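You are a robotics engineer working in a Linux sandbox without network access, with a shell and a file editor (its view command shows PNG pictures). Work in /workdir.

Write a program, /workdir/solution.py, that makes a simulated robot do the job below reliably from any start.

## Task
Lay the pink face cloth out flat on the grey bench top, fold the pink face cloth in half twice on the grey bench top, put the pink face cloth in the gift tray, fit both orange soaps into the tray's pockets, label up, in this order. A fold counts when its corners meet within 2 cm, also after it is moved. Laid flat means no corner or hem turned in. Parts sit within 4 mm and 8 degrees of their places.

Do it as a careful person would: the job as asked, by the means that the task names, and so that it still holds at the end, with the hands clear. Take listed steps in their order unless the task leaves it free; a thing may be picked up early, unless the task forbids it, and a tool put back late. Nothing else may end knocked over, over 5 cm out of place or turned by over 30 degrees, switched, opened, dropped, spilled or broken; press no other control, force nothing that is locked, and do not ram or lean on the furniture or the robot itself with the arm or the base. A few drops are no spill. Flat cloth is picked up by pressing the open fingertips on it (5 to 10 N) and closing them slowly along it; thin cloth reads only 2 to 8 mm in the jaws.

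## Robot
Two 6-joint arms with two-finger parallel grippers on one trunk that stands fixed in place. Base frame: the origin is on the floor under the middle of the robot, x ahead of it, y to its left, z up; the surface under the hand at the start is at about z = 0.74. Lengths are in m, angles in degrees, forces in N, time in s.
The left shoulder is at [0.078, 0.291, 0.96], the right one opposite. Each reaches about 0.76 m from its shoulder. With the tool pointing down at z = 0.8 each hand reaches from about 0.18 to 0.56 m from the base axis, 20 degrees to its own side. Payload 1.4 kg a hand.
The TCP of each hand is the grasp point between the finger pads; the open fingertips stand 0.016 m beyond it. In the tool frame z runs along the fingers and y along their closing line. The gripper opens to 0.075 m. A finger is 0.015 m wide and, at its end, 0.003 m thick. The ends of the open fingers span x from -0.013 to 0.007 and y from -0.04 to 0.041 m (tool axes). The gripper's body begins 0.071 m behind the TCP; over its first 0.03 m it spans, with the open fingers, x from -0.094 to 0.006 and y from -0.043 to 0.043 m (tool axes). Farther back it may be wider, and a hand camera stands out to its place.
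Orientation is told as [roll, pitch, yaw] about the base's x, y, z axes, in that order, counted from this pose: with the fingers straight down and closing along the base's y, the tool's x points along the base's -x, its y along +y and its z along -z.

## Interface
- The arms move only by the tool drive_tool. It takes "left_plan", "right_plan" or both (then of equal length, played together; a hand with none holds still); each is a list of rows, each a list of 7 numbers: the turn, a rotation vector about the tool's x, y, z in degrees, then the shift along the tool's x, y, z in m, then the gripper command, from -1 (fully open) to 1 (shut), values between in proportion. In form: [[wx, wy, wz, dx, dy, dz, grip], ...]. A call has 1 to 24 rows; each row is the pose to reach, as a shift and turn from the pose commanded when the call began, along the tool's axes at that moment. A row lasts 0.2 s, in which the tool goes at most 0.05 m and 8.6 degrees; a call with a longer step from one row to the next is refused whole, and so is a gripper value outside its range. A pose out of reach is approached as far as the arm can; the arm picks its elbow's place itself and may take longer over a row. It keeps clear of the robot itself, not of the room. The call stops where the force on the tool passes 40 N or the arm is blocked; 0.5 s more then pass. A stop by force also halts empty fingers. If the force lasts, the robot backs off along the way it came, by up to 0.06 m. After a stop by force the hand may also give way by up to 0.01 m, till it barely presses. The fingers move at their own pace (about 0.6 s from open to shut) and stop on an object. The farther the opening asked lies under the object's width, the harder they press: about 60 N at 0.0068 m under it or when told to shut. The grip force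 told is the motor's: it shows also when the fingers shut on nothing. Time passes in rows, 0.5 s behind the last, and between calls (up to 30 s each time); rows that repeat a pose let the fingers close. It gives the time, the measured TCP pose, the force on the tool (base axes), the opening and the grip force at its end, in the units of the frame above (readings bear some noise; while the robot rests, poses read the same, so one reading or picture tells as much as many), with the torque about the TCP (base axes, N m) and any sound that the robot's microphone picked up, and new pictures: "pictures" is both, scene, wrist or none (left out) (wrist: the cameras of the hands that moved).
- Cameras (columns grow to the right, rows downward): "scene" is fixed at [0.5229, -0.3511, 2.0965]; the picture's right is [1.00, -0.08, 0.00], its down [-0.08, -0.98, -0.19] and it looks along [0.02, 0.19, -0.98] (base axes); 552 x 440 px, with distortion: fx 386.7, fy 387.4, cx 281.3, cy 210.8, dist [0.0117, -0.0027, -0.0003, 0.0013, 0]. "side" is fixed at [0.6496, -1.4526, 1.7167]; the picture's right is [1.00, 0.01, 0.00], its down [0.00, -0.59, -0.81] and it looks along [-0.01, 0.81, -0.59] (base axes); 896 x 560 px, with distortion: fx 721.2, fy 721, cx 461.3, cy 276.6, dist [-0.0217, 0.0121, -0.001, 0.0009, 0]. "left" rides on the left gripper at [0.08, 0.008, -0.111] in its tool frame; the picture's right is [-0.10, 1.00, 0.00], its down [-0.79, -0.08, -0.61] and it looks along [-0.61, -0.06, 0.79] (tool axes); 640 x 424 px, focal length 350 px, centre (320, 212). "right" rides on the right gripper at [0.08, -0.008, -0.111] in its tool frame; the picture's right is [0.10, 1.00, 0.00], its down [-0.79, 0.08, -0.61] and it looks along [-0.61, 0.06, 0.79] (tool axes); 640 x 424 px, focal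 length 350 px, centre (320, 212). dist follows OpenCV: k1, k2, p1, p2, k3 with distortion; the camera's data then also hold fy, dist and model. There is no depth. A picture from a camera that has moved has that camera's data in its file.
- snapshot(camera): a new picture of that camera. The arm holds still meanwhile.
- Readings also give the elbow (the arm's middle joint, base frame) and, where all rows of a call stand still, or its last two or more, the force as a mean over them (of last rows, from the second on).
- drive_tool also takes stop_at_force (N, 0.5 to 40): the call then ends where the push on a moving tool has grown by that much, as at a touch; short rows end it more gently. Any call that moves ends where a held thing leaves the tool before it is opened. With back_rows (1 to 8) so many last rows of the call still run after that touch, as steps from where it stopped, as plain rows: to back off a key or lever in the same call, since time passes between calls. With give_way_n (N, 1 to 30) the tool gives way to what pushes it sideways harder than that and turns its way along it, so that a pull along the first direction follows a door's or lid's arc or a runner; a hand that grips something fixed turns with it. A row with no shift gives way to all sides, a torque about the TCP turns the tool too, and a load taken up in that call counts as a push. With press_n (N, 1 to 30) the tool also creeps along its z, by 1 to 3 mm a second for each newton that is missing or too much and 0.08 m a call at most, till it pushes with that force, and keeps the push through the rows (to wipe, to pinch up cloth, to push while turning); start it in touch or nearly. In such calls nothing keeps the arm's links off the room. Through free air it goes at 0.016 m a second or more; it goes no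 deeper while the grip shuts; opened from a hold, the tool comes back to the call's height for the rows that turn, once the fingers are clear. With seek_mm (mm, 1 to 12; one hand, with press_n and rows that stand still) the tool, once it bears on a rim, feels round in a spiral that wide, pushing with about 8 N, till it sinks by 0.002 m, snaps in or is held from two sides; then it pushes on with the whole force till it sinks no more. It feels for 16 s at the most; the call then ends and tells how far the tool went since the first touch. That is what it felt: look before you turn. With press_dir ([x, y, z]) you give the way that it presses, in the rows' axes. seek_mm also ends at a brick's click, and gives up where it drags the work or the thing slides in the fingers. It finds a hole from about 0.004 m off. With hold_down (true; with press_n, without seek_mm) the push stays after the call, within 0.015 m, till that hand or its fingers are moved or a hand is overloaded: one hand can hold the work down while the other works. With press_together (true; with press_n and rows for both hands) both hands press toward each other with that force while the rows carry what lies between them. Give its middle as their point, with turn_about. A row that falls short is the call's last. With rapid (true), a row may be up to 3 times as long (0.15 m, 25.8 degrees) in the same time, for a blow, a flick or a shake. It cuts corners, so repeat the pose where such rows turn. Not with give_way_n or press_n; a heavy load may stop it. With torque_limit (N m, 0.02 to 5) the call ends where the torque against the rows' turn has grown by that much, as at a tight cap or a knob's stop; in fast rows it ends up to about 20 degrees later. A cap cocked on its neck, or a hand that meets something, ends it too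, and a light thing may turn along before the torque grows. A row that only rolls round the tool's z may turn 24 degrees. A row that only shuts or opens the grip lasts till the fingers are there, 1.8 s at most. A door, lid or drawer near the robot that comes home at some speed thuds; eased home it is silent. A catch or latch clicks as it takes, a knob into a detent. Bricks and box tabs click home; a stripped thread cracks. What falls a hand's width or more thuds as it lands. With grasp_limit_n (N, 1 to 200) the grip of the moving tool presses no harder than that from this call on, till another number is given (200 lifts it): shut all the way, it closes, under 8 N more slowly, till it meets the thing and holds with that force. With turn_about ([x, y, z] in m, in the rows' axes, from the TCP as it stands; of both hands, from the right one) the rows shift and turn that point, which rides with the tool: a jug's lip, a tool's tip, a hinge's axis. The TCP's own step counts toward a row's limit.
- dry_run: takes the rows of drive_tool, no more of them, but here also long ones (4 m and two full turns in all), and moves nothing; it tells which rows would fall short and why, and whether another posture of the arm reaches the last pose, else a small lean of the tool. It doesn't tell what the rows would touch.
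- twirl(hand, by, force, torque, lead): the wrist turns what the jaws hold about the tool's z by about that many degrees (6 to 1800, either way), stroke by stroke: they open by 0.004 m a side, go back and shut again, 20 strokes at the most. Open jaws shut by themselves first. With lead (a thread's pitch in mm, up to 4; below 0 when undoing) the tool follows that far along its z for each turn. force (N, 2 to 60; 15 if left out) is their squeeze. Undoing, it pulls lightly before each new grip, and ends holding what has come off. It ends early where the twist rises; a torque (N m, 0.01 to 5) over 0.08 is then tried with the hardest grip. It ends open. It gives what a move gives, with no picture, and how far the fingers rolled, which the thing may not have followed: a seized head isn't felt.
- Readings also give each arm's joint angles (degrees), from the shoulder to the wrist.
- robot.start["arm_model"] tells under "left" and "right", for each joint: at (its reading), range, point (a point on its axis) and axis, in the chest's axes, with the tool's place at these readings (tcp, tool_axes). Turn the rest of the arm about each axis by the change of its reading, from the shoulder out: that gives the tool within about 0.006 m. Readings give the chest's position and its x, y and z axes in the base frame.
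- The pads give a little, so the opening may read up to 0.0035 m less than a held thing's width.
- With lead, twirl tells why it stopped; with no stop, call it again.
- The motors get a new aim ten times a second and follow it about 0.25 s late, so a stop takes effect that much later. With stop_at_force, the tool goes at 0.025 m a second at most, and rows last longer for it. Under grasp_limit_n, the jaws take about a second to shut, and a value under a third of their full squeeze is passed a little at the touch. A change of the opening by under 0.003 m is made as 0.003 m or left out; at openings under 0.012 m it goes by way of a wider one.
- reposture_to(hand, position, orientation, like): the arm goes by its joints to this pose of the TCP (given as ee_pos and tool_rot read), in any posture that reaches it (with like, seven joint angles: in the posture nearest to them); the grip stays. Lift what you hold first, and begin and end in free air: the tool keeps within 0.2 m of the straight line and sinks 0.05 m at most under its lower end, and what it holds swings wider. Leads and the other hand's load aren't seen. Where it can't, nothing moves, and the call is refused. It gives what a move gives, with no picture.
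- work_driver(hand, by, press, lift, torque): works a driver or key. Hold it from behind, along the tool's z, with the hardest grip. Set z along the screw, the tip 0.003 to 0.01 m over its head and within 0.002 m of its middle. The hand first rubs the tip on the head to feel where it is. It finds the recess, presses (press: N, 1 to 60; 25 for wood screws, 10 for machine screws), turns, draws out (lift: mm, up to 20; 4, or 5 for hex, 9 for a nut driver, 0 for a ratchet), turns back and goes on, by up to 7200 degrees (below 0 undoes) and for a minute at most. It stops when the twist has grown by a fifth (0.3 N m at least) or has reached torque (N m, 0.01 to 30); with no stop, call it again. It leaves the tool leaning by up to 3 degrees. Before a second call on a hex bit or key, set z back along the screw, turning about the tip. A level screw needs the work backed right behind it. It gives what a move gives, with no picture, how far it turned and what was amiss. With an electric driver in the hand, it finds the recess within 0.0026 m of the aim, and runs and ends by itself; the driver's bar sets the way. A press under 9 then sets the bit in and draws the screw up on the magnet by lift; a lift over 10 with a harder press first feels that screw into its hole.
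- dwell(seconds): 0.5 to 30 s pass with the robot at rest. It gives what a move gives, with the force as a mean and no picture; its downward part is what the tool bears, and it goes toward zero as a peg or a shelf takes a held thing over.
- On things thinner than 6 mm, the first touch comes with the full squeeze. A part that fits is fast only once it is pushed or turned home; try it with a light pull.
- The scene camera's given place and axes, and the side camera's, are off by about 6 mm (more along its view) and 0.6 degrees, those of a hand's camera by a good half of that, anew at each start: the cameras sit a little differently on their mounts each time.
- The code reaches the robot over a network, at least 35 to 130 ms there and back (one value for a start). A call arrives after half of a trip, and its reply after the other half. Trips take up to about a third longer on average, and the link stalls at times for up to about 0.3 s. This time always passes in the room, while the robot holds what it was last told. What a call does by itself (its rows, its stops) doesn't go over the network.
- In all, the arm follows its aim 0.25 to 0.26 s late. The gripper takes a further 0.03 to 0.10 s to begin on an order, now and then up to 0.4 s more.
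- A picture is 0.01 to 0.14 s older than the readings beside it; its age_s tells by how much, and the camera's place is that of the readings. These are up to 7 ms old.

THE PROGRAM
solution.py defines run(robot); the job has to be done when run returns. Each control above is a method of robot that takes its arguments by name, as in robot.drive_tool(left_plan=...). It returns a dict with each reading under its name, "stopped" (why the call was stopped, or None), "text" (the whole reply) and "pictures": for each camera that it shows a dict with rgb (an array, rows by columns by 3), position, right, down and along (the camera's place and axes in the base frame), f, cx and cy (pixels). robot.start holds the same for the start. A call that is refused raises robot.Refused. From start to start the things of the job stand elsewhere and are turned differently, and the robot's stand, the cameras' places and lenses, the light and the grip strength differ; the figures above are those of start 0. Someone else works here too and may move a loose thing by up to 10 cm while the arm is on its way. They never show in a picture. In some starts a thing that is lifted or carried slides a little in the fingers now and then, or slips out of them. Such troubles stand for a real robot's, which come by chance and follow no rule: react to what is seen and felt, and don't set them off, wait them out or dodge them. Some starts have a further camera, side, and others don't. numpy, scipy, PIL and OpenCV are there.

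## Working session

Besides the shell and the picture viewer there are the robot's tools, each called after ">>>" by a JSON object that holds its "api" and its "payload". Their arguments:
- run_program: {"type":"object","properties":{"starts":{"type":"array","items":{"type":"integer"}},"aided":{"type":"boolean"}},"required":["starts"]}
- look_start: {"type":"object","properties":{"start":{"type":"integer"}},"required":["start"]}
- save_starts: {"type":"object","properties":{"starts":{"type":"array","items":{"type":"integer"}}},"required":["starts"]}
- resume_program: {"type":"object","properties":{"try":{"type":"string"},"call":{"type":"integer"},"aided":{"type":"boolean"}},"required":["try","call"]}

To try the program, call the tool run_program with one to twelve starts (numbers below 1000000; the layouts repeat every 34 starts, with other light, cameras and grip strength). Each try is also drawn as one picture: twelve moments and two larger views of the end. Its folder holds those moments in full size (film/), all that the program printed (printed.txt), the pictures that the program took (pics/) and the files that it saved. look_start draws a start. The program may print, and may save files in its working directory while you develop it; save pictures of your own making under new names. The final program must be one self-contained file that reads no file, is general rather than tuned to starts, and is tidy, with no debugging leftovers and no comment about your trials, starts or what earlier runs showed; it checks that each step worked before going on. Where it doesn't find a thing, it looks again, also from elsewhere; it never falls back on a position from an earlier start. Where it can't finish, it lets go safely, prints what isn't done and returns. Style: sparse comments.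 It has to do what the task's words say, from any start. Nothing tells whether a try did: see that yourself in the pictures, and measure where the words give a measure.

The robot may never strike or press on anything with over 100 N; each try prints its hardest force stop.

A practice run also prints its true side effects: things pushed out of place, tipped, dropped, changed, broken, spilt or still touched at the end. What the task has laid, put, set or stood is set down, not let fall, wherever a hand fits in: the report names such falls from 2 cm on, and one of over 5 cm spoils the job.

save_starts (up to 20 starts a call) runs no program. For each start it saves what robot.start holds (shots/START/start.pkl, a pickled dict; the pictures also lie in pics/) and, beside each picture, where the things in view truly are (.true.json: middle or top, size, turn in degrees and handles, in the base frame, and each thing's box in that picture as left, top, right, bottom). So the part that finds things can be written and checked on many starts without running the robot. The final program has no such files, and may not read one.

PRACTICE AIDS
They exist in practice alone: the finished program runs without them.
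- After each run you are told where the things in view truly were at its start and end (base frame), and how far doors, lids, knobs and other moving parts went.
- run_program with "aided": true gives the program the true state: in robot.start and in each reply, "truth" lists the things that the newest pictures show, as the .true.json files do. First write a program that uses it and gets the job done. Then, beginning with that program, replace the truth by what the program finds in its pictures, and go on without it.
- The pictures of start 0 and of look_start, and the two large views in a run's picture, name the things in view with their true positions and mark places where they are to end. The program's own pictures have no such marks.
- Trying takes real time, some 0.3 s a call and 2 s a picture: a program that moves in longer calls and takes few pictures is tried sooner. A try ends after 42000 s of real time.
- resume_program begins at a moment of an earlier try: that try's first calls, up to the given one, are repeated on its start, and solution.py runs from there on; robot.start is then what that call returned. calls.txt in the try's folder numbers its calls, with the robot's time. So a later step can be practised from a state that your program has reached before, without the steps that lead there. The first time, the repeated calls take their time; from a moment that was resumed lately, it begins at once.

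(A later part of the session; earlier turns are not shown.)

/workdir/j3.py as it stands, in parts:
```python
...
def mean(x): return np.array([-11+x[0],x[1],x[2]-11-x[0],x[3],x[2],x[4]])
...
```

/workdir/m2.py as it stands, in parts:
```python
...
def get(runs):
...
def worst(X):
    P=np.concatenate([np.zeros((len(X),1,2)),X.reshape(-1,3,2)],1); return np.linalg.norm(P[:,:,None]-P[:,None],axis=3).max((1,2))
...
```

```bash
cd /workdir; for r in 086 087 088 089 090 091 092 093 094 096 097; do f=$(ls -d runs/${r}_start* | head -1)/solution.py; echo $r $(grep -h "grip @ v -\|short = grip\|\* crease +\|\* crease$\|0.42))\]" $f | sed 's/  */ /g' | grep -o -- '[-+] *0\.0[0-9]*\|0\.55[^u]*' | tr '\n' ';'); done
cat > m3.py <<'E'
exec(open('m2.py').read().split('new=get')[0])
np.set_printoptions(suppress=True,linewidth=200)
for r in ['086','087','088','089','091','092','093','094','096']:
    X=get([r])
    if len(X): print(r,len(X),X.mean(0)[:4].round(1),X.mean(0)[4:10].round(1),X.mean(0)[10:].round(1),(worst(X[:,4:10])<=20).sum(),(worst(X[:,10:])<=20).sum())
E
python3 m3.py; grep -n "def dev_phase\|def dev_pat\|def dev_show" -A5 src/z_dev.py | cut -c1-200
```

```text
086 + 0.0039;+ 0.0061;- 0.007;-0.014;+ 0.0079;0.55 __pycache__ al.py an.py an2.py an3.py an4.py an5.py an6.py an7.py an8.py an9.py bt.py cd.py cr.py cs.py cy.py cy2.py cy3.py cy4.py e1.py e2.py e3.py e4.py e5.py e6.py ed.py ex.py ex2.py f1.py f1v.py f2.py f3.py fake.py fin.py fin2.py finals.txt fm.py g1.py g2.py g3.py g4.py g5.py g6.py g7.py gap.py geo.py h2.py hp.py hq.py hv.py j1.py j10.py j2.py j3.py j4.py j5.py j6.py j7.py j8.py j9.py jv.py k1.py keys.py kin.py l18.py ld.py lib0.py lib1.py log.txt lp.py lq.py lv.py lv2.py m2.py mc.py mk.sh mk43.py mm.py mont.py mw.py ov.py pics pk.py ps.py pv.py q.py q2.py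 r1.py r10.py r11.py r12.py r13.py r14.py r15.py r16.py r17.py r18.py r19.py r2.py r20.py r21.py r22.py r23.py r24.py r25.py r26.py r27.py r28.py r29.py r3.py r30.py r31.py r4.py r5.py r6.py r7.py r8.py r9.py runs rv.sh seg.sh seq.sh shots shots.json sm.sh sm2.sh so.py so2.py solution.py sp1.py src st.sh start0 strip.py sv.py t1.py t10.py t11.py t12.py t13.py t14.py t2.py t3.py t4.py t5.py t6.py t6b.py t7.py t8.py t885.py t9.py t_scene.py t_tips.py tl.py tr.sh u1.py u2.py u3.py u4.py u5.py u6.py u7.py u8.py u9.py v vv.py vw.py vw2.py w1.py w2.py w3.py w4.py w5.py wv.py drift __pycache__ al.py an.py an2.py an3.py an4.py an5.py an6.py an7.py an8.py an9.py bt.py cd.py cr.py cs.py cy.py cy2.py cy3.py cy4.py e1.py e2.py e3.py e4.py e5.py e6.py ed.py ex.py ex2.py f1.py f1v.py f2.py f3.py fake.py fin.py fin2.py finals.txt fm.py g1.py g2.py g3.py g4.py g5.py g6.py g7.py gap.py geo.py h2.py hp.py hq.py hv.py j1.py j10.py j2.py j3.py j4.py j5.py j6.py j7.py j8.py j9.py jv.py k1.py keys.py kin.py l18.py ld.py lib0.py lib1.py log.txt lp.py lq.py lv.py lv2.py m2.py mc.py mk.sh mk43.py mm.py mont.py mw.py ov.py pics pk.py ps.py pv.py q.py q2.py r1.py r10.py r11.py r12.py r13.py r14.py r15.py r16.py r17.py r18.py r19.py r2.py r20.py r21.py r22.py r23.py r24.py r25.py r26.py r27.py r28.py r29.py r3.py r30.py r31.py r4.py r5.py r6.py r7.py r8.py r9.py runs rv.sh seg.sh seq.sh shots shots.json sm.sh sm2.sh so.py so2.py solution.py sp1.py src st.sh start0 strip.py sv.py t1.py t10.py t11.py t12.py t13.py t14.py t2.py t3.py t4.py t5.py t6.py t6b.py t7.py t8.py t885.py t9.py t_scene.py t_tips.py tl.py tr.sh u1.py u2.py u3.py u4.py u5.py u6.py u7.py u8.py u9.py v vv.py vw.py vw2.py w1.py w2.py w3.py w4.py w5.py wv.py ;
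087 + 0.0039;+ 0.0061;- 0.0085;-0.014;+ 0.0079;0.55 __pycache__ al.py an.py an2.py an3.py an4.py an5.py an6.py an7.py an8.py an9.py bt.py cd.py cr.py cs.py cy.py cy2.py cy3.py cy4.py e1.py e2.py e3.py e4.py e5.py e6.py ed.py ex.py ex2.py f1.py f1v.py f2.py f3.py fake.py fin.py fin2.py finals.txt fm.py g1.py g2.py g3.py g4.py g5.py g6.py g7.py gap.py geo.py h2.py hp.py hq.py hv.py j1.py j10.py j2.py j3.py j4.py j5.py j6.py j7.py j8.py j9.py jv.py k1.py keys.py kin.py l18.py ld.py lib0.py lib1.py log.txt lp.py lq.py lv.py lv2.py m2.py mc.py mk.sh mk43.py mm.py mont.py mw.py ov.py pics pk.py ps.py pv.py q.py q2.py r1.py r10.py r11.py r12.py r13.py r14.py r15.py r16.py r17.py r18.py r19.py r2.py r20.py r21.py r22.py r23.py r24.py r25.py r26.py r27.py r28.py r29.py r3.py r30.py r31.py r4.py r5.py r6.py r7.py r8.py r9.py runs rv.sh seg.sh seq.sh shots shots.json sm.sh sm2.sh so.py so2.py solution.py sp1.py src st.sh start0 strip.py sv.py t1.py t10.py t11.py t12.py t13.py t14.py t2.py t3.py t4.py t5.py t6.py t6b.py t7.py t8.py t885.py t9.py t_scene.py t_tips.py tl.py tr.sh u1.py u2.py u3.py u4.py u5.py u6.py u7.py u8.py u9.py v vv.py vw.py vw2.py w1.py w2.py w3.py w4.py w5.py wv.py drift __pycache__ al.py an.py an2.py an3.py an4.py an5.py an6.py an7.py an8.py an9.py bt.py cd.py cr.py cs.py cy.py cy2.py cy3.py cy4.py e1.py e2.py e3.py e4.py e5.py e6.py ed.py ex.py ex2.py f1.py f1v.py f2.py f3.py fake.py fin.py fin2.py finals.txt fm.py g1.py g2.py g3.py g4.py g5.py g6.py g7.py gap.py geo.py h2.py hp.py hq.py hv.py j1.py j10.py j2.py j3.py j4.py j5.py j6.py j7.py j8.py j9.py jv.py k1.py keys.py kin.py l18.py ld.py lib0.py lib1.py log.txt lp.py lq.py lv.py lv2.py m2.py mc.py mk.sh mk43.py mm.py mont.py mw.py ov.py pics pk.py ps.py pv.py q.py q2.py r1.py r10.py r11.py r12.py r13.py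 r14.py r15.py r16.py r17.py r18.py r19.py r2.py r20.py r21.py r22.py r23.py r24.py r25.py r26.py r27.py r28.py r29.py r3.py r30.py r31.py r4.py r5.py r6.py r7.py r8.py r9.py runs rv.sh seg.sh seq.sh shots shots.json sm.sh sm2.sh so.py so2.py solution.py sp1.py src st.sh start0 strip.py sv.py t1.py t10.py t11.py t12.py t13.py t14.py t2.py t3.py t4.py t5.py t6.py t6b.py t7.py t8.py t885.py t9.py t_scene.py t_tips.py tl.py tr.sh u1.py u2.py u3.py u4.py u5.py u6.py u7.py u8.py u9.py v vv.py vw.py vw2.py w1.py w2.py w3.py w4.py w5.py wv.py ;
088 + 0.0018;+ 0.0068;- 0.0092;-0.014;+ 0.0079;0.55 __pycache__ al.py an.py an2.py an3.py an4.py an5.py an6.py an7.py an8.py an9.py bt.py cd.py cr.py cs.py cy.py cy2.py cy3.py cy4.py e1.py e2.py e3.py e4.py e5.py e6.py ed.py ex.py ex2.py f1.py f1v.py f2.py f3.py fake.py fin.py fin2.py finals.txt fm.py g1.py g2.py g3.py g4.py g5.py g6.py g7.py gap.py geo.py h2.py hp.py hq.py hv.py j1.py j10.py j2.py j3.py j4.py j5.py j6.py j7.py j8.py j9.py jv.py k1.py keys.py kin.py l18.py ld.py lib0.py lib1.py log.txt lp.py lq.py lv.py lv2.py m2.py mc.py mk.sh mk43.py mm.py mont.py mw.py ov.py pics pk.py ps.py pv.py q.py q2.py r1.py r10.py r11.py r12.py r13.py r14.py r15.py r16.py r17.py r18.py r19.py r2.py r20.py r21.py r22.py r23.py r24.py r25.py r26.py r27.py r28.py r29.py r3.py r30.py r31.py r4.py r5.py r6.py r7.py r8.py r9.py runs rv.sh seg.sh seq.sh shots shots.json sm.sh sm2.sh so.py so2.py solution.py sp1.py src st.sh start0 strip.py sv.py t1.py t10.py t11.py t12.py t13.py t14.py t2.py t3.py t4.py t5.py t6.py t6b.py t7.py t8.py t885.py t9.py t_scene.py t_tips.py tl.py tr.sh u1.py u2.py u3.py u4.py u5.py u6.py u7.py u8.py u9.py v vv.py vw.py vw2.py w1.py w2.py w3.py w4.py w5.py wv.py drift - 0.001) __pycache__ al.py an.py an2.py an3.py an4.py an5.py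 an6.py an7.py an8.py an9.py bt.py cd.py cr.py cs.py cy.py cy2.py cy3.py cy4.py e1.py e2.py e3.py e4.py e5.py e6.py ed.py ex.py ex2.py f1.py f1v.py f2.py f3.py fake.py fin.py fin2.py finals.txt fm.py g1.py g2.py g3.py g4.py g5.py g6.py g7.py gap.py geo.py h2.py hp.py hq.py hv.py j1.py j10.py j2.py j3.py j4.py j5.py j6.py j7.py j8.py j9.py jv.py k1.py keys.py kin.py l18.py ld.py lib0.py lib1.py log.txt lp.py lq.py lv.py lv2.py m2.py mc.py mk.sh mk43.py mm.py mont.py mw.py ov.py pics pk.py ps.py pv.py q.py q2.py r1.py r10.py r11.py r12.py r13.py r14.py r15.py r16.py r17.py r18.py r19.py r2.py r20.py r21.py r22.py r23.py r24.py r25.py r26.py r27.py r28.py r29.py r3.py r30.py r31.py r4.py r5.py r6.py r7.py r8.py r9.py runs rv.sh seg.sh seq.sh shots shots.json sm.sh sm2.sh so.py so2.py solution.py sp1.py src st.sh start0 strip.py sv.py t1.py t10.py t11.py t12.py t13.py t14.py t2.py t3.py t4.py t5.py t6.py t6b.py t7.py t8.py t885.py t9.py t_scene.py t_tips.py tl.py tr.sh u1.py u2.py u3.py u4.py u5.py u6.py u7.py u8.py u9.py v vv.py vw.py vw2.py w1.py w2.py w3.py w4.py w5.py wv.py ;
089 + 0.0022;+ 0.0058;- 0.0099;-0.014;+ 0.0079;0.55 __pycache__ al.py an.py an2.py an3.py an4.py an5.py an6.py an7.py an8.py an9.py bt.py cd.py cr.py cs.py cy.py cy2.py cy3.py cy4.py e1.py e2.py e3.py e4.py e5.py e6.py ed.py ex.py ex2.py f1.py f1v.py f2.py f3.py fake.py fin.py fin2.py finals.txt fm.py g1.py g2.py g3.py g4.py g5.py g6.py g7.py gap.py geo.py h2.py hp.py hq.py hv.py j1.py j10.py j2.py j3.py j4.py j5.py j6.py j7.py j8.py j9.py jv.py k1.py keys.py kin.py l18.py ld.py lib0.py lib1.py log.txt lp.py lq.py lv.py lv2.py m2.py mc.py mk.sh mk43.py mm.py mont.py mw.py ov.py pics pk.py ps.py pv.py q.py q2.py r1.py r10.py r11.py r12.py r13.py r14.py r15.py r16.py r17.py r18.py r19.py r2.py r20.py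 r21.py r22.py r23.py r24.py r25.py r26.py r27.py r28.py r29.py r3.py r30.py r31.py r4.py r5.py r6.py r7.py r8.py r9.py runs rv.sh seg.sh seq.sh shots shots.json sm.sh sm2.sh so.py so2.py solution.py sp1.py src st.sh start0 strip.py sv.py t1.py t10.py t11.py t12.py t13.py t14.py t2.py t3.py t4.py t5.py t6.py t6b.py t7.py t8.py t885.py t9.py t_scene.py t_tips.py tl.py tr.sh u1.py u2.py u3.py u4.py u5.py u6.py u7.py u8.py u9.py v vv.py vw.py vw2.py w1.py w2.py w3.py w4.py w5.py wv.py drift - 0.001) __pycache__ al.py an.py an2.py an3.py an4.py an5.py an6.py an7.py an8.py an9.py bt.py cd.py cr.py cs.py cy.py cy2.py cy3.py cy4.py e1.py e2.py e3.py e4.py e5.py e6.py ed.py ex.py ex2.py f1.py f1v.py f2.py f3.py fake.py fin.py fin2.py finals.txt fm.py g1.py g2.py g3.py g4.py g5.py g6.py g7.py gap.py geo.py h2.py hp.py hq.py hv.py j1.py j10.py j2.py j3.py j4.py j5.py j6.py j7.py j8.py j9.py jv.py k1.py keys.py kin.py l18.py ld.py lib0.py lib1.py log.txt lp.py lq.py lv.py lv2.py m2.py mc.py mk.sh mk43.py mm.py mont.py mw.py ov.py pics pk.py ps.py pv.py q.py q2.py r1.py r10.py r11.py r12.py r13.py r14.py r15.py r16.py r17.py r18.py r19.py r2.py r20.py r21.py r22.py r23.py r24.py r25.py r26.py r27.py r28.py r29.py r3.py r30.py r31.py r4.py r5.py r6.py r7.py r8.py r9.py runs rv.sh seg.sh seq.sh shots shots.json sm.sh sm2.sh so.py so2.py solution.py sp1.py src st.sh start0 strip.py sv.py t1.py t10.py t11.py t12.py t13.py t14.py t2.py t3.py t4.py t5.py t6.py t6b.py t7.py t8.py t885.py t9.py t_scene.py t_tips.py tl.py tr.sh u1.py u2.py u3.py u4.py u5.py u6.py u7.py u8.py u9.py v vv.py vw.py vw2.py w1.py w2.py w3.py w4.py w5.py wv.py ;
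090 + 0.0022;+ 0.0058;- 0.0103;-0.014;+ 0.0079;0.55 __pycache__ al.py an.py an2.py an3.py an4.py an5.py an6.py an7.py an8.py an9.py bt.py cd.py cr.py cs.py cy.py cy2.py cy3.py cy4.py e1.py e2.py e3.py e4.py e5.py e6.py ed.py ex.py ex2.py f1.py f1v.py f2.py f3.py fake.py fin.py fin2.py finals.txt fm.py g1.py g2.py g3.py g4.py g5.py g6.py g7.py gap.py geo.py h2.py hp.py hq.py hv.py j1.py j10.py j2.py j3.py j4.py j5.py j6.py j7.py j8.py j9.py jv.py k1.py keys.py kin.py l18.py ld.py lib0.py lib1.py log.txt lp.py lq.py lv.py lv2.py m2.py mc.py mk.sh mk43.py mm.py mont.py mw.py ov.py pics pk.py ps.py pv.py q.py q2.py r1.py r10.py r11.py r12.py r13.py r14.py r15.py r16.py r17.py r18.py r19.py r2.py r20.py r21.py r22.py r23.py r24.py r25.py r26.py r27.py r28.py r29.py r3.py r30.py r31.py r4.py r5.py r6.py r7.py r8.py r9.py runs rv.sh seg.sh seq.sh shots shots.json sm.sh sm2.sh so.py so2.py solution.py sp1.py src st.sh start0 strip.py sv.py t1.py t10.py t11.py t12.py t13.py t14.py t2.py t3.py t4.py t5.py t6.py t6b.py t7.py t8.py t885.py t9.py t_scene.py t_tips.py tl.py tr.sh u1.py u2.py u3.py u4.py u5.py u6.py u7.py u8.py u9.py v vv.py vw.py vw2.py w1.py w2.py w3.py w4.py w5.py wv.py drift - 0.001) __pycache__ al.py an.py an2.py an3.py an4.py an5.py an6.py an7.py an8.py an9.py bt.py cd.py cr.py cs.py cy.py cy2.py cy3.py cy4.py e1.py e2.py e3.py e4.py e5.py e6.py ed.py ex.py ex2.py f1.py f1v.py f2.py f3.py fake.py fin.py fin2.py finals.txt fm.py g1.py g2.py g3.py g4.py g5.py g6.py g7.py gap.py geo.py h2.py hp.py hq.py hv.py j1.py j10.py j2.py j3.py j4.py j5.py j6.py j7.py j8.py j9.py jv.py k1.py keys.py kin.py l18.py ld.py lib0.py lib1.py log.txt lp.py lq.py lv.py lv2.py m2.py mc.py mk.sh mk43.py mm.py mont.py mw.py ov.py pics pk.py ps.py pv.py q.py q2.py r1.py r10.py r11.py r12.py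 r13.py r14.py r15.py r16.py r17.py r18.py r19.py r2.py r20.py r21.py r22.py r23.py r24.py r25.py r26.py r27.py r28.py r29.py r3.py r30.py r31.py r4.py r5.py r6.py r7.py r8.py r9.py runs rv.sh seg.sh seq.sh shots shots.json sm.sh sm2.sh so.py so2.py solution.py sp1.py src st.sh start0 strip.py sv.py t1.py t10.py t11.py t12.py t13.py t14.py t2.py t3.py t4.py t5.py t6.py t6b.py t7.py t8.py t885.py t9.py t_scene.py t_tips.py tl.py tr.sh u1.py u2.py u3.py u4.py u5.py u6.py u7.py u8.py u9.py v vv.py vw.py vw2.py w1.py w2.py w3.py w4.py w5.py wv.py ;
091
092 + 0.0022;+ 0.0058;- 0.0103;-0.014;+ 0.0079;0.55 __pycache__ al.py an.py an2.py an3.py an4.py an5.py an6.py an7.py an8.py an9.py bt.py cd.py cr.py cs.py cy.py cy2.py cy3.py cy4.py e1.py e2.py e3.py e4.py e5.py e6.py ed.py ex.py ex2.py f1.py f1v.py f2.py f3.py fake.py fin.py fin2.py finals.txt fm.py g1.py g2.py g3.py g4.py g5.py g6.py g7.py gap.py geo.py h2.py hp.py hq.py hv.py j1.py j10.py j2.py j3.py j4.py j5.py j6.py j7.py j8.py j9.py jv.py k1.py keys.py kin.py l18.py ld.py lib0.py lib1.py log.txt lp.py lq.py lv.py lv2.py m2.py mc.py mk.sh mk43.py mm.py mont.py mw.py ov.py pics pk.py ps.py pv.py q.py q2.py r1.py r10.py r11.py r12.py r13.py r14.py r15.py r16.py r17.py r18.py r19.py r2.py r20.py r21.py r22.py r23.py r24.py r25.py r26.py r27.py r28.py r29.py r3.py r30.py r31.py r4.py r5.py r6.py r7.py r8.py r9.py runs rv.sh seg.sh seq.sh shots shots.json sm.sh sm2.sh so.py so2.py solution.py sp1.py src st.sh start0 strip.py sv.py t1.py t10.py t11.py t12.py t13.py t14.py t2.py t3.py t4.py t5.py t6.py t6b.py t7.py t8.py t885.py t9.py t_scene.py t_tips.py tl.py tr.sh u1.py u2.py u3.py u4.py u5.py u6.py u7.py u8.py u9.py v vv.py vw.py vw2.py w1.py w2.py w3.py w4.py w5.py wv.py drift - 0.001) __pycache__ al.py an.py an2.py an3.py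 an4.py an5.py an6.py an7.py an8.py an9.py bt.py cd.py cr.py cs.py cy.py cy2.py cy3.py cy4.py e1.py e2.py e3.py e4.py e5.py e6.py ed.py ex.py ex2.py f1.py f1v.py f2.py f3.py fake.py fin.py fin2.py finals.txt fm.py g1.py g2.py g3.py g4.py g5.py g6.py g7.py gap.py geo.py h2.py hp.py hq.py hv.py j1.py j10.py j2.py j3.py j4.py j5.py j6.py j7.py j8.py j9.py jv.py k1.py keys.py kin.py l18.py ld.py lib0.py lib1.py log.txt lp.py lq.py lv.py lv2.py m2.py mc.py mk.sh mk43.py mm.py mont.py mw.py ov.py pics pk.py ps.py pv.py q.py q2.py r1.py r10.py r11.py r12.py r13.py r14.py r15.py r16.py r17.py r18.py r19.py r2.py r20.py r21.py r22.py r23.py r24.py r25.py r26.py r27.py r28.py r29.py r3.py r30.py r31.py r4.py r5.py r6.py r7.py r8.py r9.py runs rv.sh seg.sh seq.sh shots shots.json sm.sh sm2.sh so.py so2.py solution.py sp1.py src st.sh start0 strip.py sv.py t1.py t10.py t11.py t12.py t13.py t14.py t2.py t3.py t4.py t5.py t6.py t6b.py t7.py t8.py t885.py t9.py t_scene.py t_tips.py tl.py tr.sh u1.py u2.py u3.py u4.py u5.py u6.py u7.py u8.py u9.py v vv.py vw.py vw2.py w1.py w2.py w3.py w4.py w5.py wv.py ;
093 + 0.0022;+ 0.0058;- 0.0103;-0.014;+ 0.0079;0.55 __pycache__ al.py an.py an2.py an3.py an4.py an5.py an6.py an7.py an8.py an9.py bt.py cd.py cr.py cs.py cy.py cy2.py cy3.py cy4.py e1.py e2.py e3.py e4.py e5.py e6.py ed.py ex.py ex2.py f1.py f1v.py f2.py f3.py fake.py fin.py fin2.py finals.txt fm.py g1.py g2.py g3.py g4.py g5.py g6.py g7.py gap.py geo.py h2.py hp.py hq.py hv.py j1.py j10.py j2.py j3.py j4.py j5.py j6.py j7.py j8.py j9.py jv.py k1.py keys.py kin.py l18.py ld.py lib0.py lib1.py log.txt lp.py lq.py lv.py lv2.py m2.py mc.py mk.sh mk43.py mm.py mont.py mw.py ov.py pics pk.py ps.py pv.py q.py q2.py r1.py r10.py r11.py r12.py r13.py r14.py r15.py r16.py r17.py r18.py r19.py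 r2.py r20.py r21.py r22.py r23.py r24.py r25.py r26.py r27.py r28.py r29.py r3.py r30.py r31.py r4.py r5.py r6.py r7.py r8.py r9.py runs rv.sh seg.sh seq.sh shots shots.json sm.sh sm2.sh so.py so2.py solution.py sp1.py src st.sh start0 strip.py sv.py t1.py t10.py t11.py t12.py t13.py t14.py t2.py t3.py t4.py t5.py t6.py t6b.py t7.py t8.py t885.py t9.py t_scene.py t_tips.py tl.py tr.sh u1.py u2.py u3.py u4.py u5.py u6.py u7.py u8.py u9.py v vv.py vw.py vw2.py w1.py w2.py w3.py w4.py w5.py wv.py drift - 0.001) __pycache__ al.py an.py an2.py an3.py an4.py an5.py an6.py an7.py an8.py an9.py bt.py cd.py cr.py cs.py cy.py cy2.py cy3.py cy4.py e1.py e2.py e3.py e4.py e5.py e6.py ed.py ex.py ex2.py f1.py f1v.py f2.py f3.py fake.py fin.py fin2.py finals.txt fm.py g1.py g2.py g3.py g4.py g5.py g6.py g7.py gap.py geo.py h2.py hp.py hq.py hv.py j1.py j10.py j2.py j3.py j4.py j5.py j6.py j7.py j8.py j9.py jv.py k1.py keys.py kin.py l18.py ld.py lib0.py lib1.py log.txt lp.py lq.py lv.py lv2.py m2.py mc.py mk.sh mk43.py mm.py mont.py mw.py ov.py pics pk.py ps.py pv.py q.py q2.py r1.py r10.py r11.py r12.py r13.py r14.py r15.py r16.py r17.py r18.py r19.py r2.py r20.py r21.py r22.py r23.py r24.py r25.py r26.py r27.py r28.py r29.py r3.py r30.py r31.py r4.py r5.py r6.py r7.py r8.py r9.py runs rv.sh seg.sh seq.sh shots shots.json sm.sh sm2.sh so.py so2.py solution.py sp1.py src st.sh start0 strip.py sv.py t1.py t10.py t11.py t12.py t13.py t14.py t2.py t3.py t4.py t5.py t6.py t6b.py t7.py t8.py t885.py t9.py t_scene.py t_tips.py tl.py tr.sh u1.py u2.py u3.py u4.py u5.py u6.py u7.py u8.py u9.py v vv.py vw.py vw2.py w1.py w2.py w3.py w4.py w5.py wv.py ;
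094 + 0.0022;+ 0.0058;- 0.0103;-0.014;+ 0.0079;0.55 __pycache__ al.py an.py an2.py an3.py an4.py an5.py an6.py an7.py an8.py an9.py bt.py cd.py cr.py cs.py cy.py cy2.py cy3.py cy4.py e1.py e2.py e3.py e4.py e5.py e6.py ed.py ex.py ex2.py f1.py f1v.py f2.py f3.py fake.py fin.py fin2.py finals.txt fm.py g1.py g2.py g3.py g4.py g5.py g6.py g7.py gap.py geo.py h2.py hp.py hq.py hv.py j1.py j10.py j2.py j3.py j4.py j5.py j6.py j7.py j8.py j9.py jv.py k1.py keys.py kin.py l18.py ld.py lib0.py lib1.py log.txt lp.py lq.py lv.py lv2.py m2.py mc.py mk.sh mk43.py mm.py mont.py mw.py ov.py pics pk.py ps.py pv.py q.py q2.py r1.py r10.py r11.py r12.py r13.py r14.py r15.py r16.py r17.py r18.py r19.py r2.py r20.py r21.py r22.py r23.py r24.py r25.py r26.py r27.py r28.py r29.py r3.py r30.py r31.py r4.py r5.py r6.py r7.py r8.py r9.py runs rv.sh seg.sh seq.sh shots shots.json sm.sh sm2.sh so.py so2.py solution.py sp1.py src st.sh start0 strip.py sv.py t1.py t10.py t11.py t12.py t13.py t14.py t2.py t3.py t4.py t5.py t6.py t6b.py t7.py t8.py t885.py t9.py t_scene.py t_tips.py tl.py tr.sh u1.py u2.py u3.py u4.py u5.py u6.py u7.py u8.py u9.py v vv.py vw.py vw2.py w1.py w2.py w3.py w4.py w5.py wv.py drift - 0.0025) __pycache__ al.py an.py an2.py an3.py an4.py an5.py an6.py an7.py an8.py an9.py bt.py cd.py cr.py cs.py cy.py cy2.py cy3.py cy4.py e1.py e2.py e3.py e4.py e5.py e6.py ed.py ex.py ex2.py f1.py f1v.py f2.py f3.py fake.py fin.py fin2.py finals.txt fm.py g1.py g2.py g3.py g4.py g5.py g6.py g7.py gap.py geo.py h2.py hp.py hq.py hv.py j1.py j10.py j2.py j3.py j4.py j5.py j6.py j7.py j8.py j9.py jv.py k1.py keys.py kin.py l18.py ld.py lib0.py lib1.py log.txt lp.py lq.py lv.py lv2.py m2.py mc.py mk.sh mk43.py mm.py mont.py mw.py ov.py pics pk.py ps.py pv.py q.py q2.py r1.py r10.py r11.py r12.py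 r13.py r14.py r15.py r16.py r17.py r18.py r19.py r2.py r20.py r21.py r22.py r23.py r24.py r25.py r26.py r27.py r28.py r29.py r3.py r30.py r31.py r4.py r5.py r6.py r7.py r8.py r9.py runs rv.sh seg.sh seq.sh shots shots.json sm.sh sm2.sh so.py so2.py solution.py sp1.py src st.sh start0 strip.py sv.py t1.py t10.py t11.py t12.py t13.py t14.py t2.py t3.py t4.py t5.py t6.py t6b.py t7.py t8.py t885.py t9.py t_scene.py t_tips.py tl.py tr.sh u1.py u2.py u3.py u4.py u5.py u6.py u7.py u8.py u9.py v vv.py vw.py vw2.py w1.py w2.py w3.py w4.py w5.py wv.py ;
096 + 0.0022;+ 0.0058;- 0.0103;-0.014;+ 0.0079;0.55 __pycache__ al.py an.py an2.py an3.py an4.py an5.py an6.py an7.py an8.py an9.py bt.py cd.py cr.py cs.py cy.py cy2.py cy3.py cy4.py e1.py e2.py e3.py e4.py e5.py e6.py ed.py ex.py ex2.py f1.py f1v.py f2.py f3.py fake.py fin.py fin2.py finals.txt fm.py g1.py g2.py g3.py g4.py g5.py g6.py g7.py gap.py geo.py h2.py hp.py hq.py hv.py j1.py j10.py j2.py j3.py j4.py j5.py j6.py j7.py j8.py j9.py jv.py k1.py keys.py kin.py l18.py ld.py lib0.py lib1.py log.txt lp.py lq.py lv.py lv2.py m2.py mc.py mk.sh mk43.py mm.py mont.py mw.py ov.py pics pk.py ps.py pv.py q.py q2.py r1.py r10.py r11.py r12.py r13.py r14.py r15.py r16.py r17.py r18.py r19.py r2.py r20.py r21.py r22.py r23.py r24.py r25.py r26.py r27.py r28.py r29.py r3.py r30.py r31.py r4.py r5.py r6.py r7.py r8.py r9.py runs rv.sh seg.sh seq.sh shots shots.json sm.sh sm2.sh so.py so2.py solution.py sp1.py src st.sh start0 strip.py sv.py t1.py t10.py t11.py t12.py t13.py t14.py t2.py t3.py t4.py t5.py t6.py t6b.py t7.py t8.py t885.py t9.py t_scene.py t_tips.py tl.py tr.sh u1.py u2.py u3.py u4.py u5.py u6.py u7.py u8.py u9.py v vv.py vw.py vw2.py w1.py w2.py w3.py w4.py w5.py wv.py drift - 0.0025) __pycache__ al.py an.py an2.py an3.py an4.py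 an5.py an6.py an7.py an8.py an9.py bt.py cd.py cr.py cs.py cy.py cy2.py cy3.py cy4.py e1.py e2.py e3.py e4.py e5.py e6.py ed.py ex.py ex2.py f1.py f1v.py f2.py f3.py fake.py fin.py fin2.py finals.txt fm.py g1.py g2.py g3.py g4.py g5.py g6.py g7.py gap.py geo.py h2.py hp.py hq.py hv.py j1.py j10.py j2.py j3.py j4.py j5.py j6.py j7.py j8.py j9.py jv.py k1.py keys.py kin.py l18.py ld.py lib0.py lib1.py log.txt lp.py lq.py lv.py lv2.py m2.py mc.py mk.sh mk43.py mm.py mont.py mw.py ov.py pics pk.py ps.py pv.py q.py q2.py r1.py r10.py r11.py r12.py r13.py r14.py r15.py r16.py r17.py r18.py r19.py r2.py r20.py r21.py r22.py r23.py r24.py r25.py r26.py r27.py r28.py r29.py r3.py r30.py r31.py r4.py r5.py r6.py r7.py r8.py r9.py runs rv.sh seg.sh seq.sh shots shots.json sm.sh sm2.sh so.py so2.py solution.py sp1.py src st.sh start0 strip.py sv.py t1.py t10.py t11.py t12.py t13.py t14.py t2.py t3.py t4.py t5.py t6.py t6b.py t7.py t8.py t885.py t9.py t_scene.py t_tips.py tl.py tr.sh u1.py u2.py u3.py u4.py u5.py u6.py u7.py u8.py u9.py v vv.py vw.py vw2.py w1.py w2.py w3.py w4.py w5.py wv.py ;
097 + 0.0022;+ 0.0058;- 0.0103;-0.014;+ 0.0079;0.55 __pycache__ al.py an.py an2.py an3.py an4.py an5.py an6.py an7.py an8.py an9.py bt.py cd.py cr.py cs.py cy.py cy2.py cy3.py cy4.py e1.py e2.py e3.py e4.py e5.py e6.py ed.py ex.py ex2.py f1.py f1v.py f2.py f3.py fake.py fin.py fin2.py finals.txt fm.py g1.py g2.py g3.py g4.py g5.py g6.py g7.py gap.py geo.py h2.py hp.py hq.py hv.py j1.py j10.py j2.py j3.py j4.py j5.py j6.py j7.py j8.py j9.py jv.py k1.py keys.py kin.py l18.py ld.py lib0.py lib1.py log.txt lp.py lq.py lv.py lv2.py m2.py mc.py mk.sh mk43.py mm.py mont.py mw.py ov.py pics pk.py ps.py pv.py q.py q2.py r1.py r10.py r11.py r12.py r13.py r14.py r15.py r16.py r17.py r18.py r19.py r2.py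 r20.py r21.py r22.py r23.py r24.py r25.py r26.py r27.py r28.py r29.py r3.py r30.py r31.py r4.py r5.py r6.py r7.py r8.py r9.py runs rv.sh seg.sh seq.sh shots shots.json sm.sh sm2.sh so.py so2.py solution.py sp1.py src st.sh start0 strip.py sv.py t1.py t10.py t11.py t12.py t13.py t14.py t2.py t3.py t4.py t5.py t6.py t6b.py t7.py t8.py t885.py t9.py t_scene.py t_tips.py tl.py tr.sh u1.py u2.py u3.py u4.py u5.py u6.py u7.py u8.py u9.py v vv.py vw.py vw2.py w1.py w2.py w3.py w4.py w5.py wv.py drift __pycache__ al.py an.py an2.py an3.py an4.py an5.py an6.py an7.py an8.py an9.py bt.py cd.py cr.py cs.py cy.py cy2.py cy3.py cy4.py e1.py e2.py e3.py e4.py e5.py e6.py ed.py ex.py ex2.py f1.py f1v.py f2.py f3.py fake.py fin.py fin2.py finals.txt fm.py g1.py g2.py g3.py g4.py g5.py g6.py g7.py gap.py geo.py h2.py hp.py hq.py hv.py j1.py j10.py j2.py j3.py j4.py j5.py j6.py j7.py j8.py j9.py jv.py k1.py keys.py kin.py l18.py ld.py lib0.py lib1.py log.txt lp.py lq.py lv.py lv2.py m2.py mc.py mk.sh mk43.py mm.py mont.py mw.py ov.py pics pk.py ps.py pv.py q.py q2.py r1.py r10.py r11.py r12.py r13.py r14.py r15.py r16.py r17.py r18.py r19.py r2.py r20.py r21.py r22.py r23.py r24.py r25.py r26.py r27.py r28.py r29.py r3.py r30.py r31.py r4.py r5.py r6.py r7.py r8.py r9.py runs rv.sh seg.sh seq.sh shots shots.json sm.sh sm2.sh so.py so2.py solution.py sp1.py src st.sh start0 strip.py sv.py t1.py t10.py t11.py t12.py t13.py t14.py t2.py t3.py t4.py t5.py t6.py t6b.py t7.py t8.py t885.py t9.py t_scene.py t_tips.py tl.py tr.sh u1.py u2.py u3.py u4.py u5.py u6.py u7.py u8.py u9.py v vv.py vw.py vw2.py w1.py w2.py w3.py w4.py w5.py wv.py ;
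086 12 [  1.8  -8.8   5.1 -11.3] [-7.8 -1.9 -7.2  2.2  6.7  4.2] [-8.7 -3.3 -7.9 -2.2  8.4 -5.9] 11 6
087 11 [  1.  -10.9   6.  -13. ] [-9.6 -0.3 -9.8  1.3  2.4  1.6] [-10.    0.1 -10.5  -0.3   3.5  -6.1] 11 6
088 12 [  4.9  -9.8   6.3 -12.7] [-8.6 -4.5 -8.9 -1.   3.5  1.3] [ -8.8  -6.3 -10.7  -3.3   4.5  -8.2] 11 7
089 12 [  2.8 -10.9   7.7 -14.1] [-10.3  -2.2  -9.9   0.7   2.2   4.1] [ -9.8  -2.1 -10.8   0.4   4.1  -2.4] 11 10
092 10 [  3.7 -12.4   9.2 -15.1] [-11.4  -2.8 -11.9   0.   -1.8   7.4] [-10.6  -2.8 -12.8  -0.6  -2.4   0. ] 8 7
093 11 [  4.9  -9.5   5.6 -10.5] [ -8.7  -4.  -10.2   0.2   3.4   3.6] [ -7.3  -2.5 -10.4  -0.5   3.1  -2.7] 9 9
094 12 [ -0.4 -12.4   7.4 -14.8] [-11.3   0.2 -12.2   3.4  -2.    7.5] [-12.8  -0.5 -14.3   2.4  -3.2   0.2] 10 11
096 12 [  2.  -11.3   5.2 -12. ] [-10.3  -1.4 -11.2   3.9   0.3   5.4] [-12.2  -2.2 -14.    1.9  -1.8  -3.3] 10 9
14:def dev_show(rig, hands, tag):
15-    for h in ([hands] if isinstance(hands, str) else hands):
16-        p, R = rig.pose(h); L = rig.reply
17-        log(f"  {tag:7s} t={L['time_s']:.0f} {h[0]} p={p} e={((p - rig.arms[h].goal[0]) * 1000).round(1)} rot={np.round(L[h + '_tool_rot'])} F={np.round(L.get(h + '_mean force', L[h + '_wrist_force
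18-def dev_side(rig):
19-    try: dev_reply(rig.robot.snapshot(camera='side'))
--
108:def dev_phase(job, tag, layers):
109-    if VAR.get('phase') and layers == 1 and 'uv' in VAR:
110-        job.rig.stay(HANDS, pictures='wrist'); dev_track(tag, job, *VAR['uv']); dev_show(job.rig, HANDS, tag)
111-
112:def dev_pat(job, tag, pins):
113-    job.rig.stay(list(pins), pictures='wrist'); w = pins['left'].inward
114-    dev_state(tag + str(3 - len(pins)), *(VAR['uv'] if len(pins) == 2 else (w, left_of(w))))
grep: runs/091_start18/solution.py: No such file or directory
```

```bash
cd /workdir; set -f; grep -n "stay(.*#DEV\|snapshot.*#DEV\|dev_pat\|dev_tray" src/e_cloth.py src/f_soap.py src/c_rig.py | cut -c1-150; grep -n "def stay" -A8 src/c_rig.py; set +f; grep -h "^ST\|^END" runs/094_start260/log.txt runs/094_start261/log.txt | cut -c1-130; grep -h "^ST" runs/0[6-9]*/log.txt | cut -d' ' -f2 | sort | uniq -c
cat > m4.py <<'E'
import glob,re,numpy as np
np.set_printoptions(suppress=True,linewidth=200,precision=1)
D={}
for f in sorted(glob.glob('runs/0[6-9]*_start*/log.txt')):
    prev=None
    for l in open(f):
        if l.startswith('ST ') and 'max=' in l:
            x=np.array([float(x) for x in re.findall(r'-?\d+',l.split(' ',2)[2])[:6]]); tag=l.split()[1]
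            if prev and abs(x-prev[1]).max()<25 and (f[5:8]>='089' or prev[0]=='stow'): D.setdefault((prev[0],tag),[]).append(x-prev[1])
            prev=tag,x
for k,v in D.items(): print(k,len(v),np.mean(v,0),np.std(v,0))
E
python3 m4.py
```

```text
src/e_cloth.py:530:        dev_pat(self, 'prepat', pins)  #DEV
src/e_cloth.py:535:        dev_pat(self, 'patted', pins)  #DEV
src/e_cloth.py:738:        rig.stay([hand], pictures='wrist'); dev_state('held', u, v)  #DEV
src/e_cloth.py:756:            rig.stay([hand], pictures='wrist'); dev_state('down', self.spine, left_of(self.spine))  #DEV
src/e_cloth.py:760:            rig.stay([hand], pictures='wrist')  #DEV
src/e_cloth.py:783:            dev_state('stow', self.spine, left_of(self.spine)); dev_tray(self, outline)  #DEV
124:    def stay(self, hands, rows=1, **options):
125-        return self.move({h: [(None, None, None)] * rows for h in hands}, **options)
126-
127-    def grip(self, hands, width, **options):
128-        return self.move({h: [(None, None, width)] for h in hands}, **options)
129-
130-    def travel(self, goals, width=None, then=None, **options):
131-        """Go to poses through free air along the joints' own arcs, and on through `then`."""
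132-        paths = {}
ST prepat1 B-A[-9, -19] C-D[10, -19] z [3, 11, 8, 5] A [484, 40] D [449, 299] top 19 t=199
ST patted1 B-A[-8, -19] C-D[10, -18] z [3, 11, 8, 5] A [484, 41] D [449, 299] top 19 t=212
ST fold1 B-A[-8, -19] C-D[10, -18] z [3, 11, 8, 5] A [484, 41] D [449, 299] top 19 t=218
ST prepat2 B[-17, 10] C[-13, 8] D[-12, 17] max=21 z [3, 10, 20, 24] A [-12, -486] top 40 t=264
ST patted2 B[-17, 10] C[-13, 7] D[-13, 14] max=20 z [3, 10, 19, 24] A [-12, -486] top 40 t=275
ST fold2 B[-17, 10] C[-14, 6] D[-14, 13] max=20 z [3, 10, 19, 24] A [7, -486] top 40 t=282
STOW
ST held B[-1, 7] C[-17, 10] D[-14, 7] max=20 z [17, 19, 38, 45] A [12, -495] top 46 t=312
ST down B[-1, 7] C[-14, 12] D[-10, 2] max=18 z [42, 45, 66, 72] A [-17, -668] top 72 t=326
ST stow B[-13, 3] C[-14, -1] D[-13, -1] max=14 z [8, 9, 19, 25] A [-50, -660] top 42 t=334
END 659.0  tray [0.459, -0.32] 144.0
ST prepat1 B-A[-4, -17] C-D[7, -17] z [3, 16, 17, 3] A [474, 23] D [464, 279] top 24 t=126
ST patted1 B-A[-2, -17] C-D[8, -17] z [3, 12, 16, 3] A [473, 22] D [464, 280] top 25 t=138
ST fold1 B-A[-2, -17] C-D[8, -17] z [3, 12, 16, 3] A [473, 22] D [464, 280] top 25 t=144
ST prepat2 B[-14, 3] C[-11, -2] D[-1, 6] max=14 z [3, 9, 17, 24] A [14, -472] top 48 t=192
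ST patted2 B[-14, 3] C[-12, -1] D[-2, 5] max=14 z [3, 9, 17, 24] A [14, -473] top 48 t=204
ST fold2 B[-14, 3] C[-12, -2] D[-2, 5] max=14 z [3, 9, 17, 24] A [23, -472] top 48 t=210
STOW
ST held B[1, -7] C[-9, -7] D[-8, 0] max=11 z [3, 16, 28, 40] A [47, -478] top 47 t=240
ST down B[1, -7] C[-7, -6] D[-4, -2] max=9 z [30, 47, 59, 71] A [90, -712] top 73 t=254
ST stow B[-13, 7] C[-15, 7] D[-2, 6] max=17 z [8, 8, 17, 28] A [64, -722] top 49 t=262
END 644.6  tray [0.523, -0.386] -137.0
    422 STOW
      8 back
     12 d0
     24 d1
     24 d2
     24 d3
     24 d4
    424 down
      5 end
    281 fold1
    285 fold2
      3 hang
    424 held
      2 in100
      2 in107
     11 in110
      2 in114
     11 in118
      2 in121
     11 in126
      2 in128
     11 in134
      2 in135
      1 on12
      3 on16
      3 on18
      3 on22
      1 on24
     11 open
     11 out110
     11 out118
     11 out126
     11 out134
      1 pat-20,-40
      1 pat0,-40
      1 pat20,-40
    174 patted1
    156 patted2
     12 pattedl
     12 pattedr
    174 prepat1
    156 prepat2
     12 prepatl
     12 prepatr
     31 pressed
      2 slid-12,0
      1 slid-15,0
      1 slid-30,0
      3 slid-60,0
      2 slid0,-12
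      1 slid0,0
      2 slid12,0
      2 slid15,0
      1 slid40,0
      8 start
    422 stow
     11 t0
     41 up
('stow', 'held') 127 [  9.    0.8   1.7  -1.1 -10.5  -1.9] [8.1 6.8 7.9 7.1 5.9 6.6]
('prepat2', 'patted2') 62 [-0.  -0.2 -0.4 -0.3 -0.5 -2. ] [0.5 0.5 0.8 0.8 1.2 1.1]
('patted2', 'fold2') 62 [ 0.1 -0.2 -0.1 -0.2 -0.1  0. ] [0.3 0.4 0.4 0.5 0.4 0.3]
('fold2', 'held') 57 [  7.5  -1.9   0.8  -1.3 -13.3  -2.7] [6.9 3.7 8.4 4.  7.7 3.8]
('held', 'down') 59 [ 1.5 -0.7  3.2 -0.8  5.3 -2.9] [1.8 2.  1.7 2.1 1.9 2.4]
('down', 'stow') 58 [-8.8  2.4 -5.1  1.1  7.9 -1.8] [7.5 4.5 8.3 5.2 7.7 5.2]
('stow', 'prepat2') 4 [ 5.  -4.5  4.5 -3.   6.5  0. ] [6.4 4.5 5.9 5.2 9.6 6. ]
```

```bash
cd /workdir; cat > ends.py <<'E'
import sys,glob,cv2,numpy as np
ims=[]
for d in sorted(glob.glob(f'runs/{sys.argv[1]}_start*')):
    im=cv2.resize(cv2.imread(sorted(glob.glob(d+'/pics/*right.png'))[-1]),(400,265)); cv2.putText(im,d[-3:],(4,20),0,0.7,(0,255,255),2); ims.append(im)
while len(ims)%4: ims.append(0*ims[0])
cv2.imwrite('v/o2.png',np.vstack([np.hstack(ims[i:i+4]) for i in range(0,len(ims),4)]))
E
python3 ends.py 098
```

```text
(no output)
```

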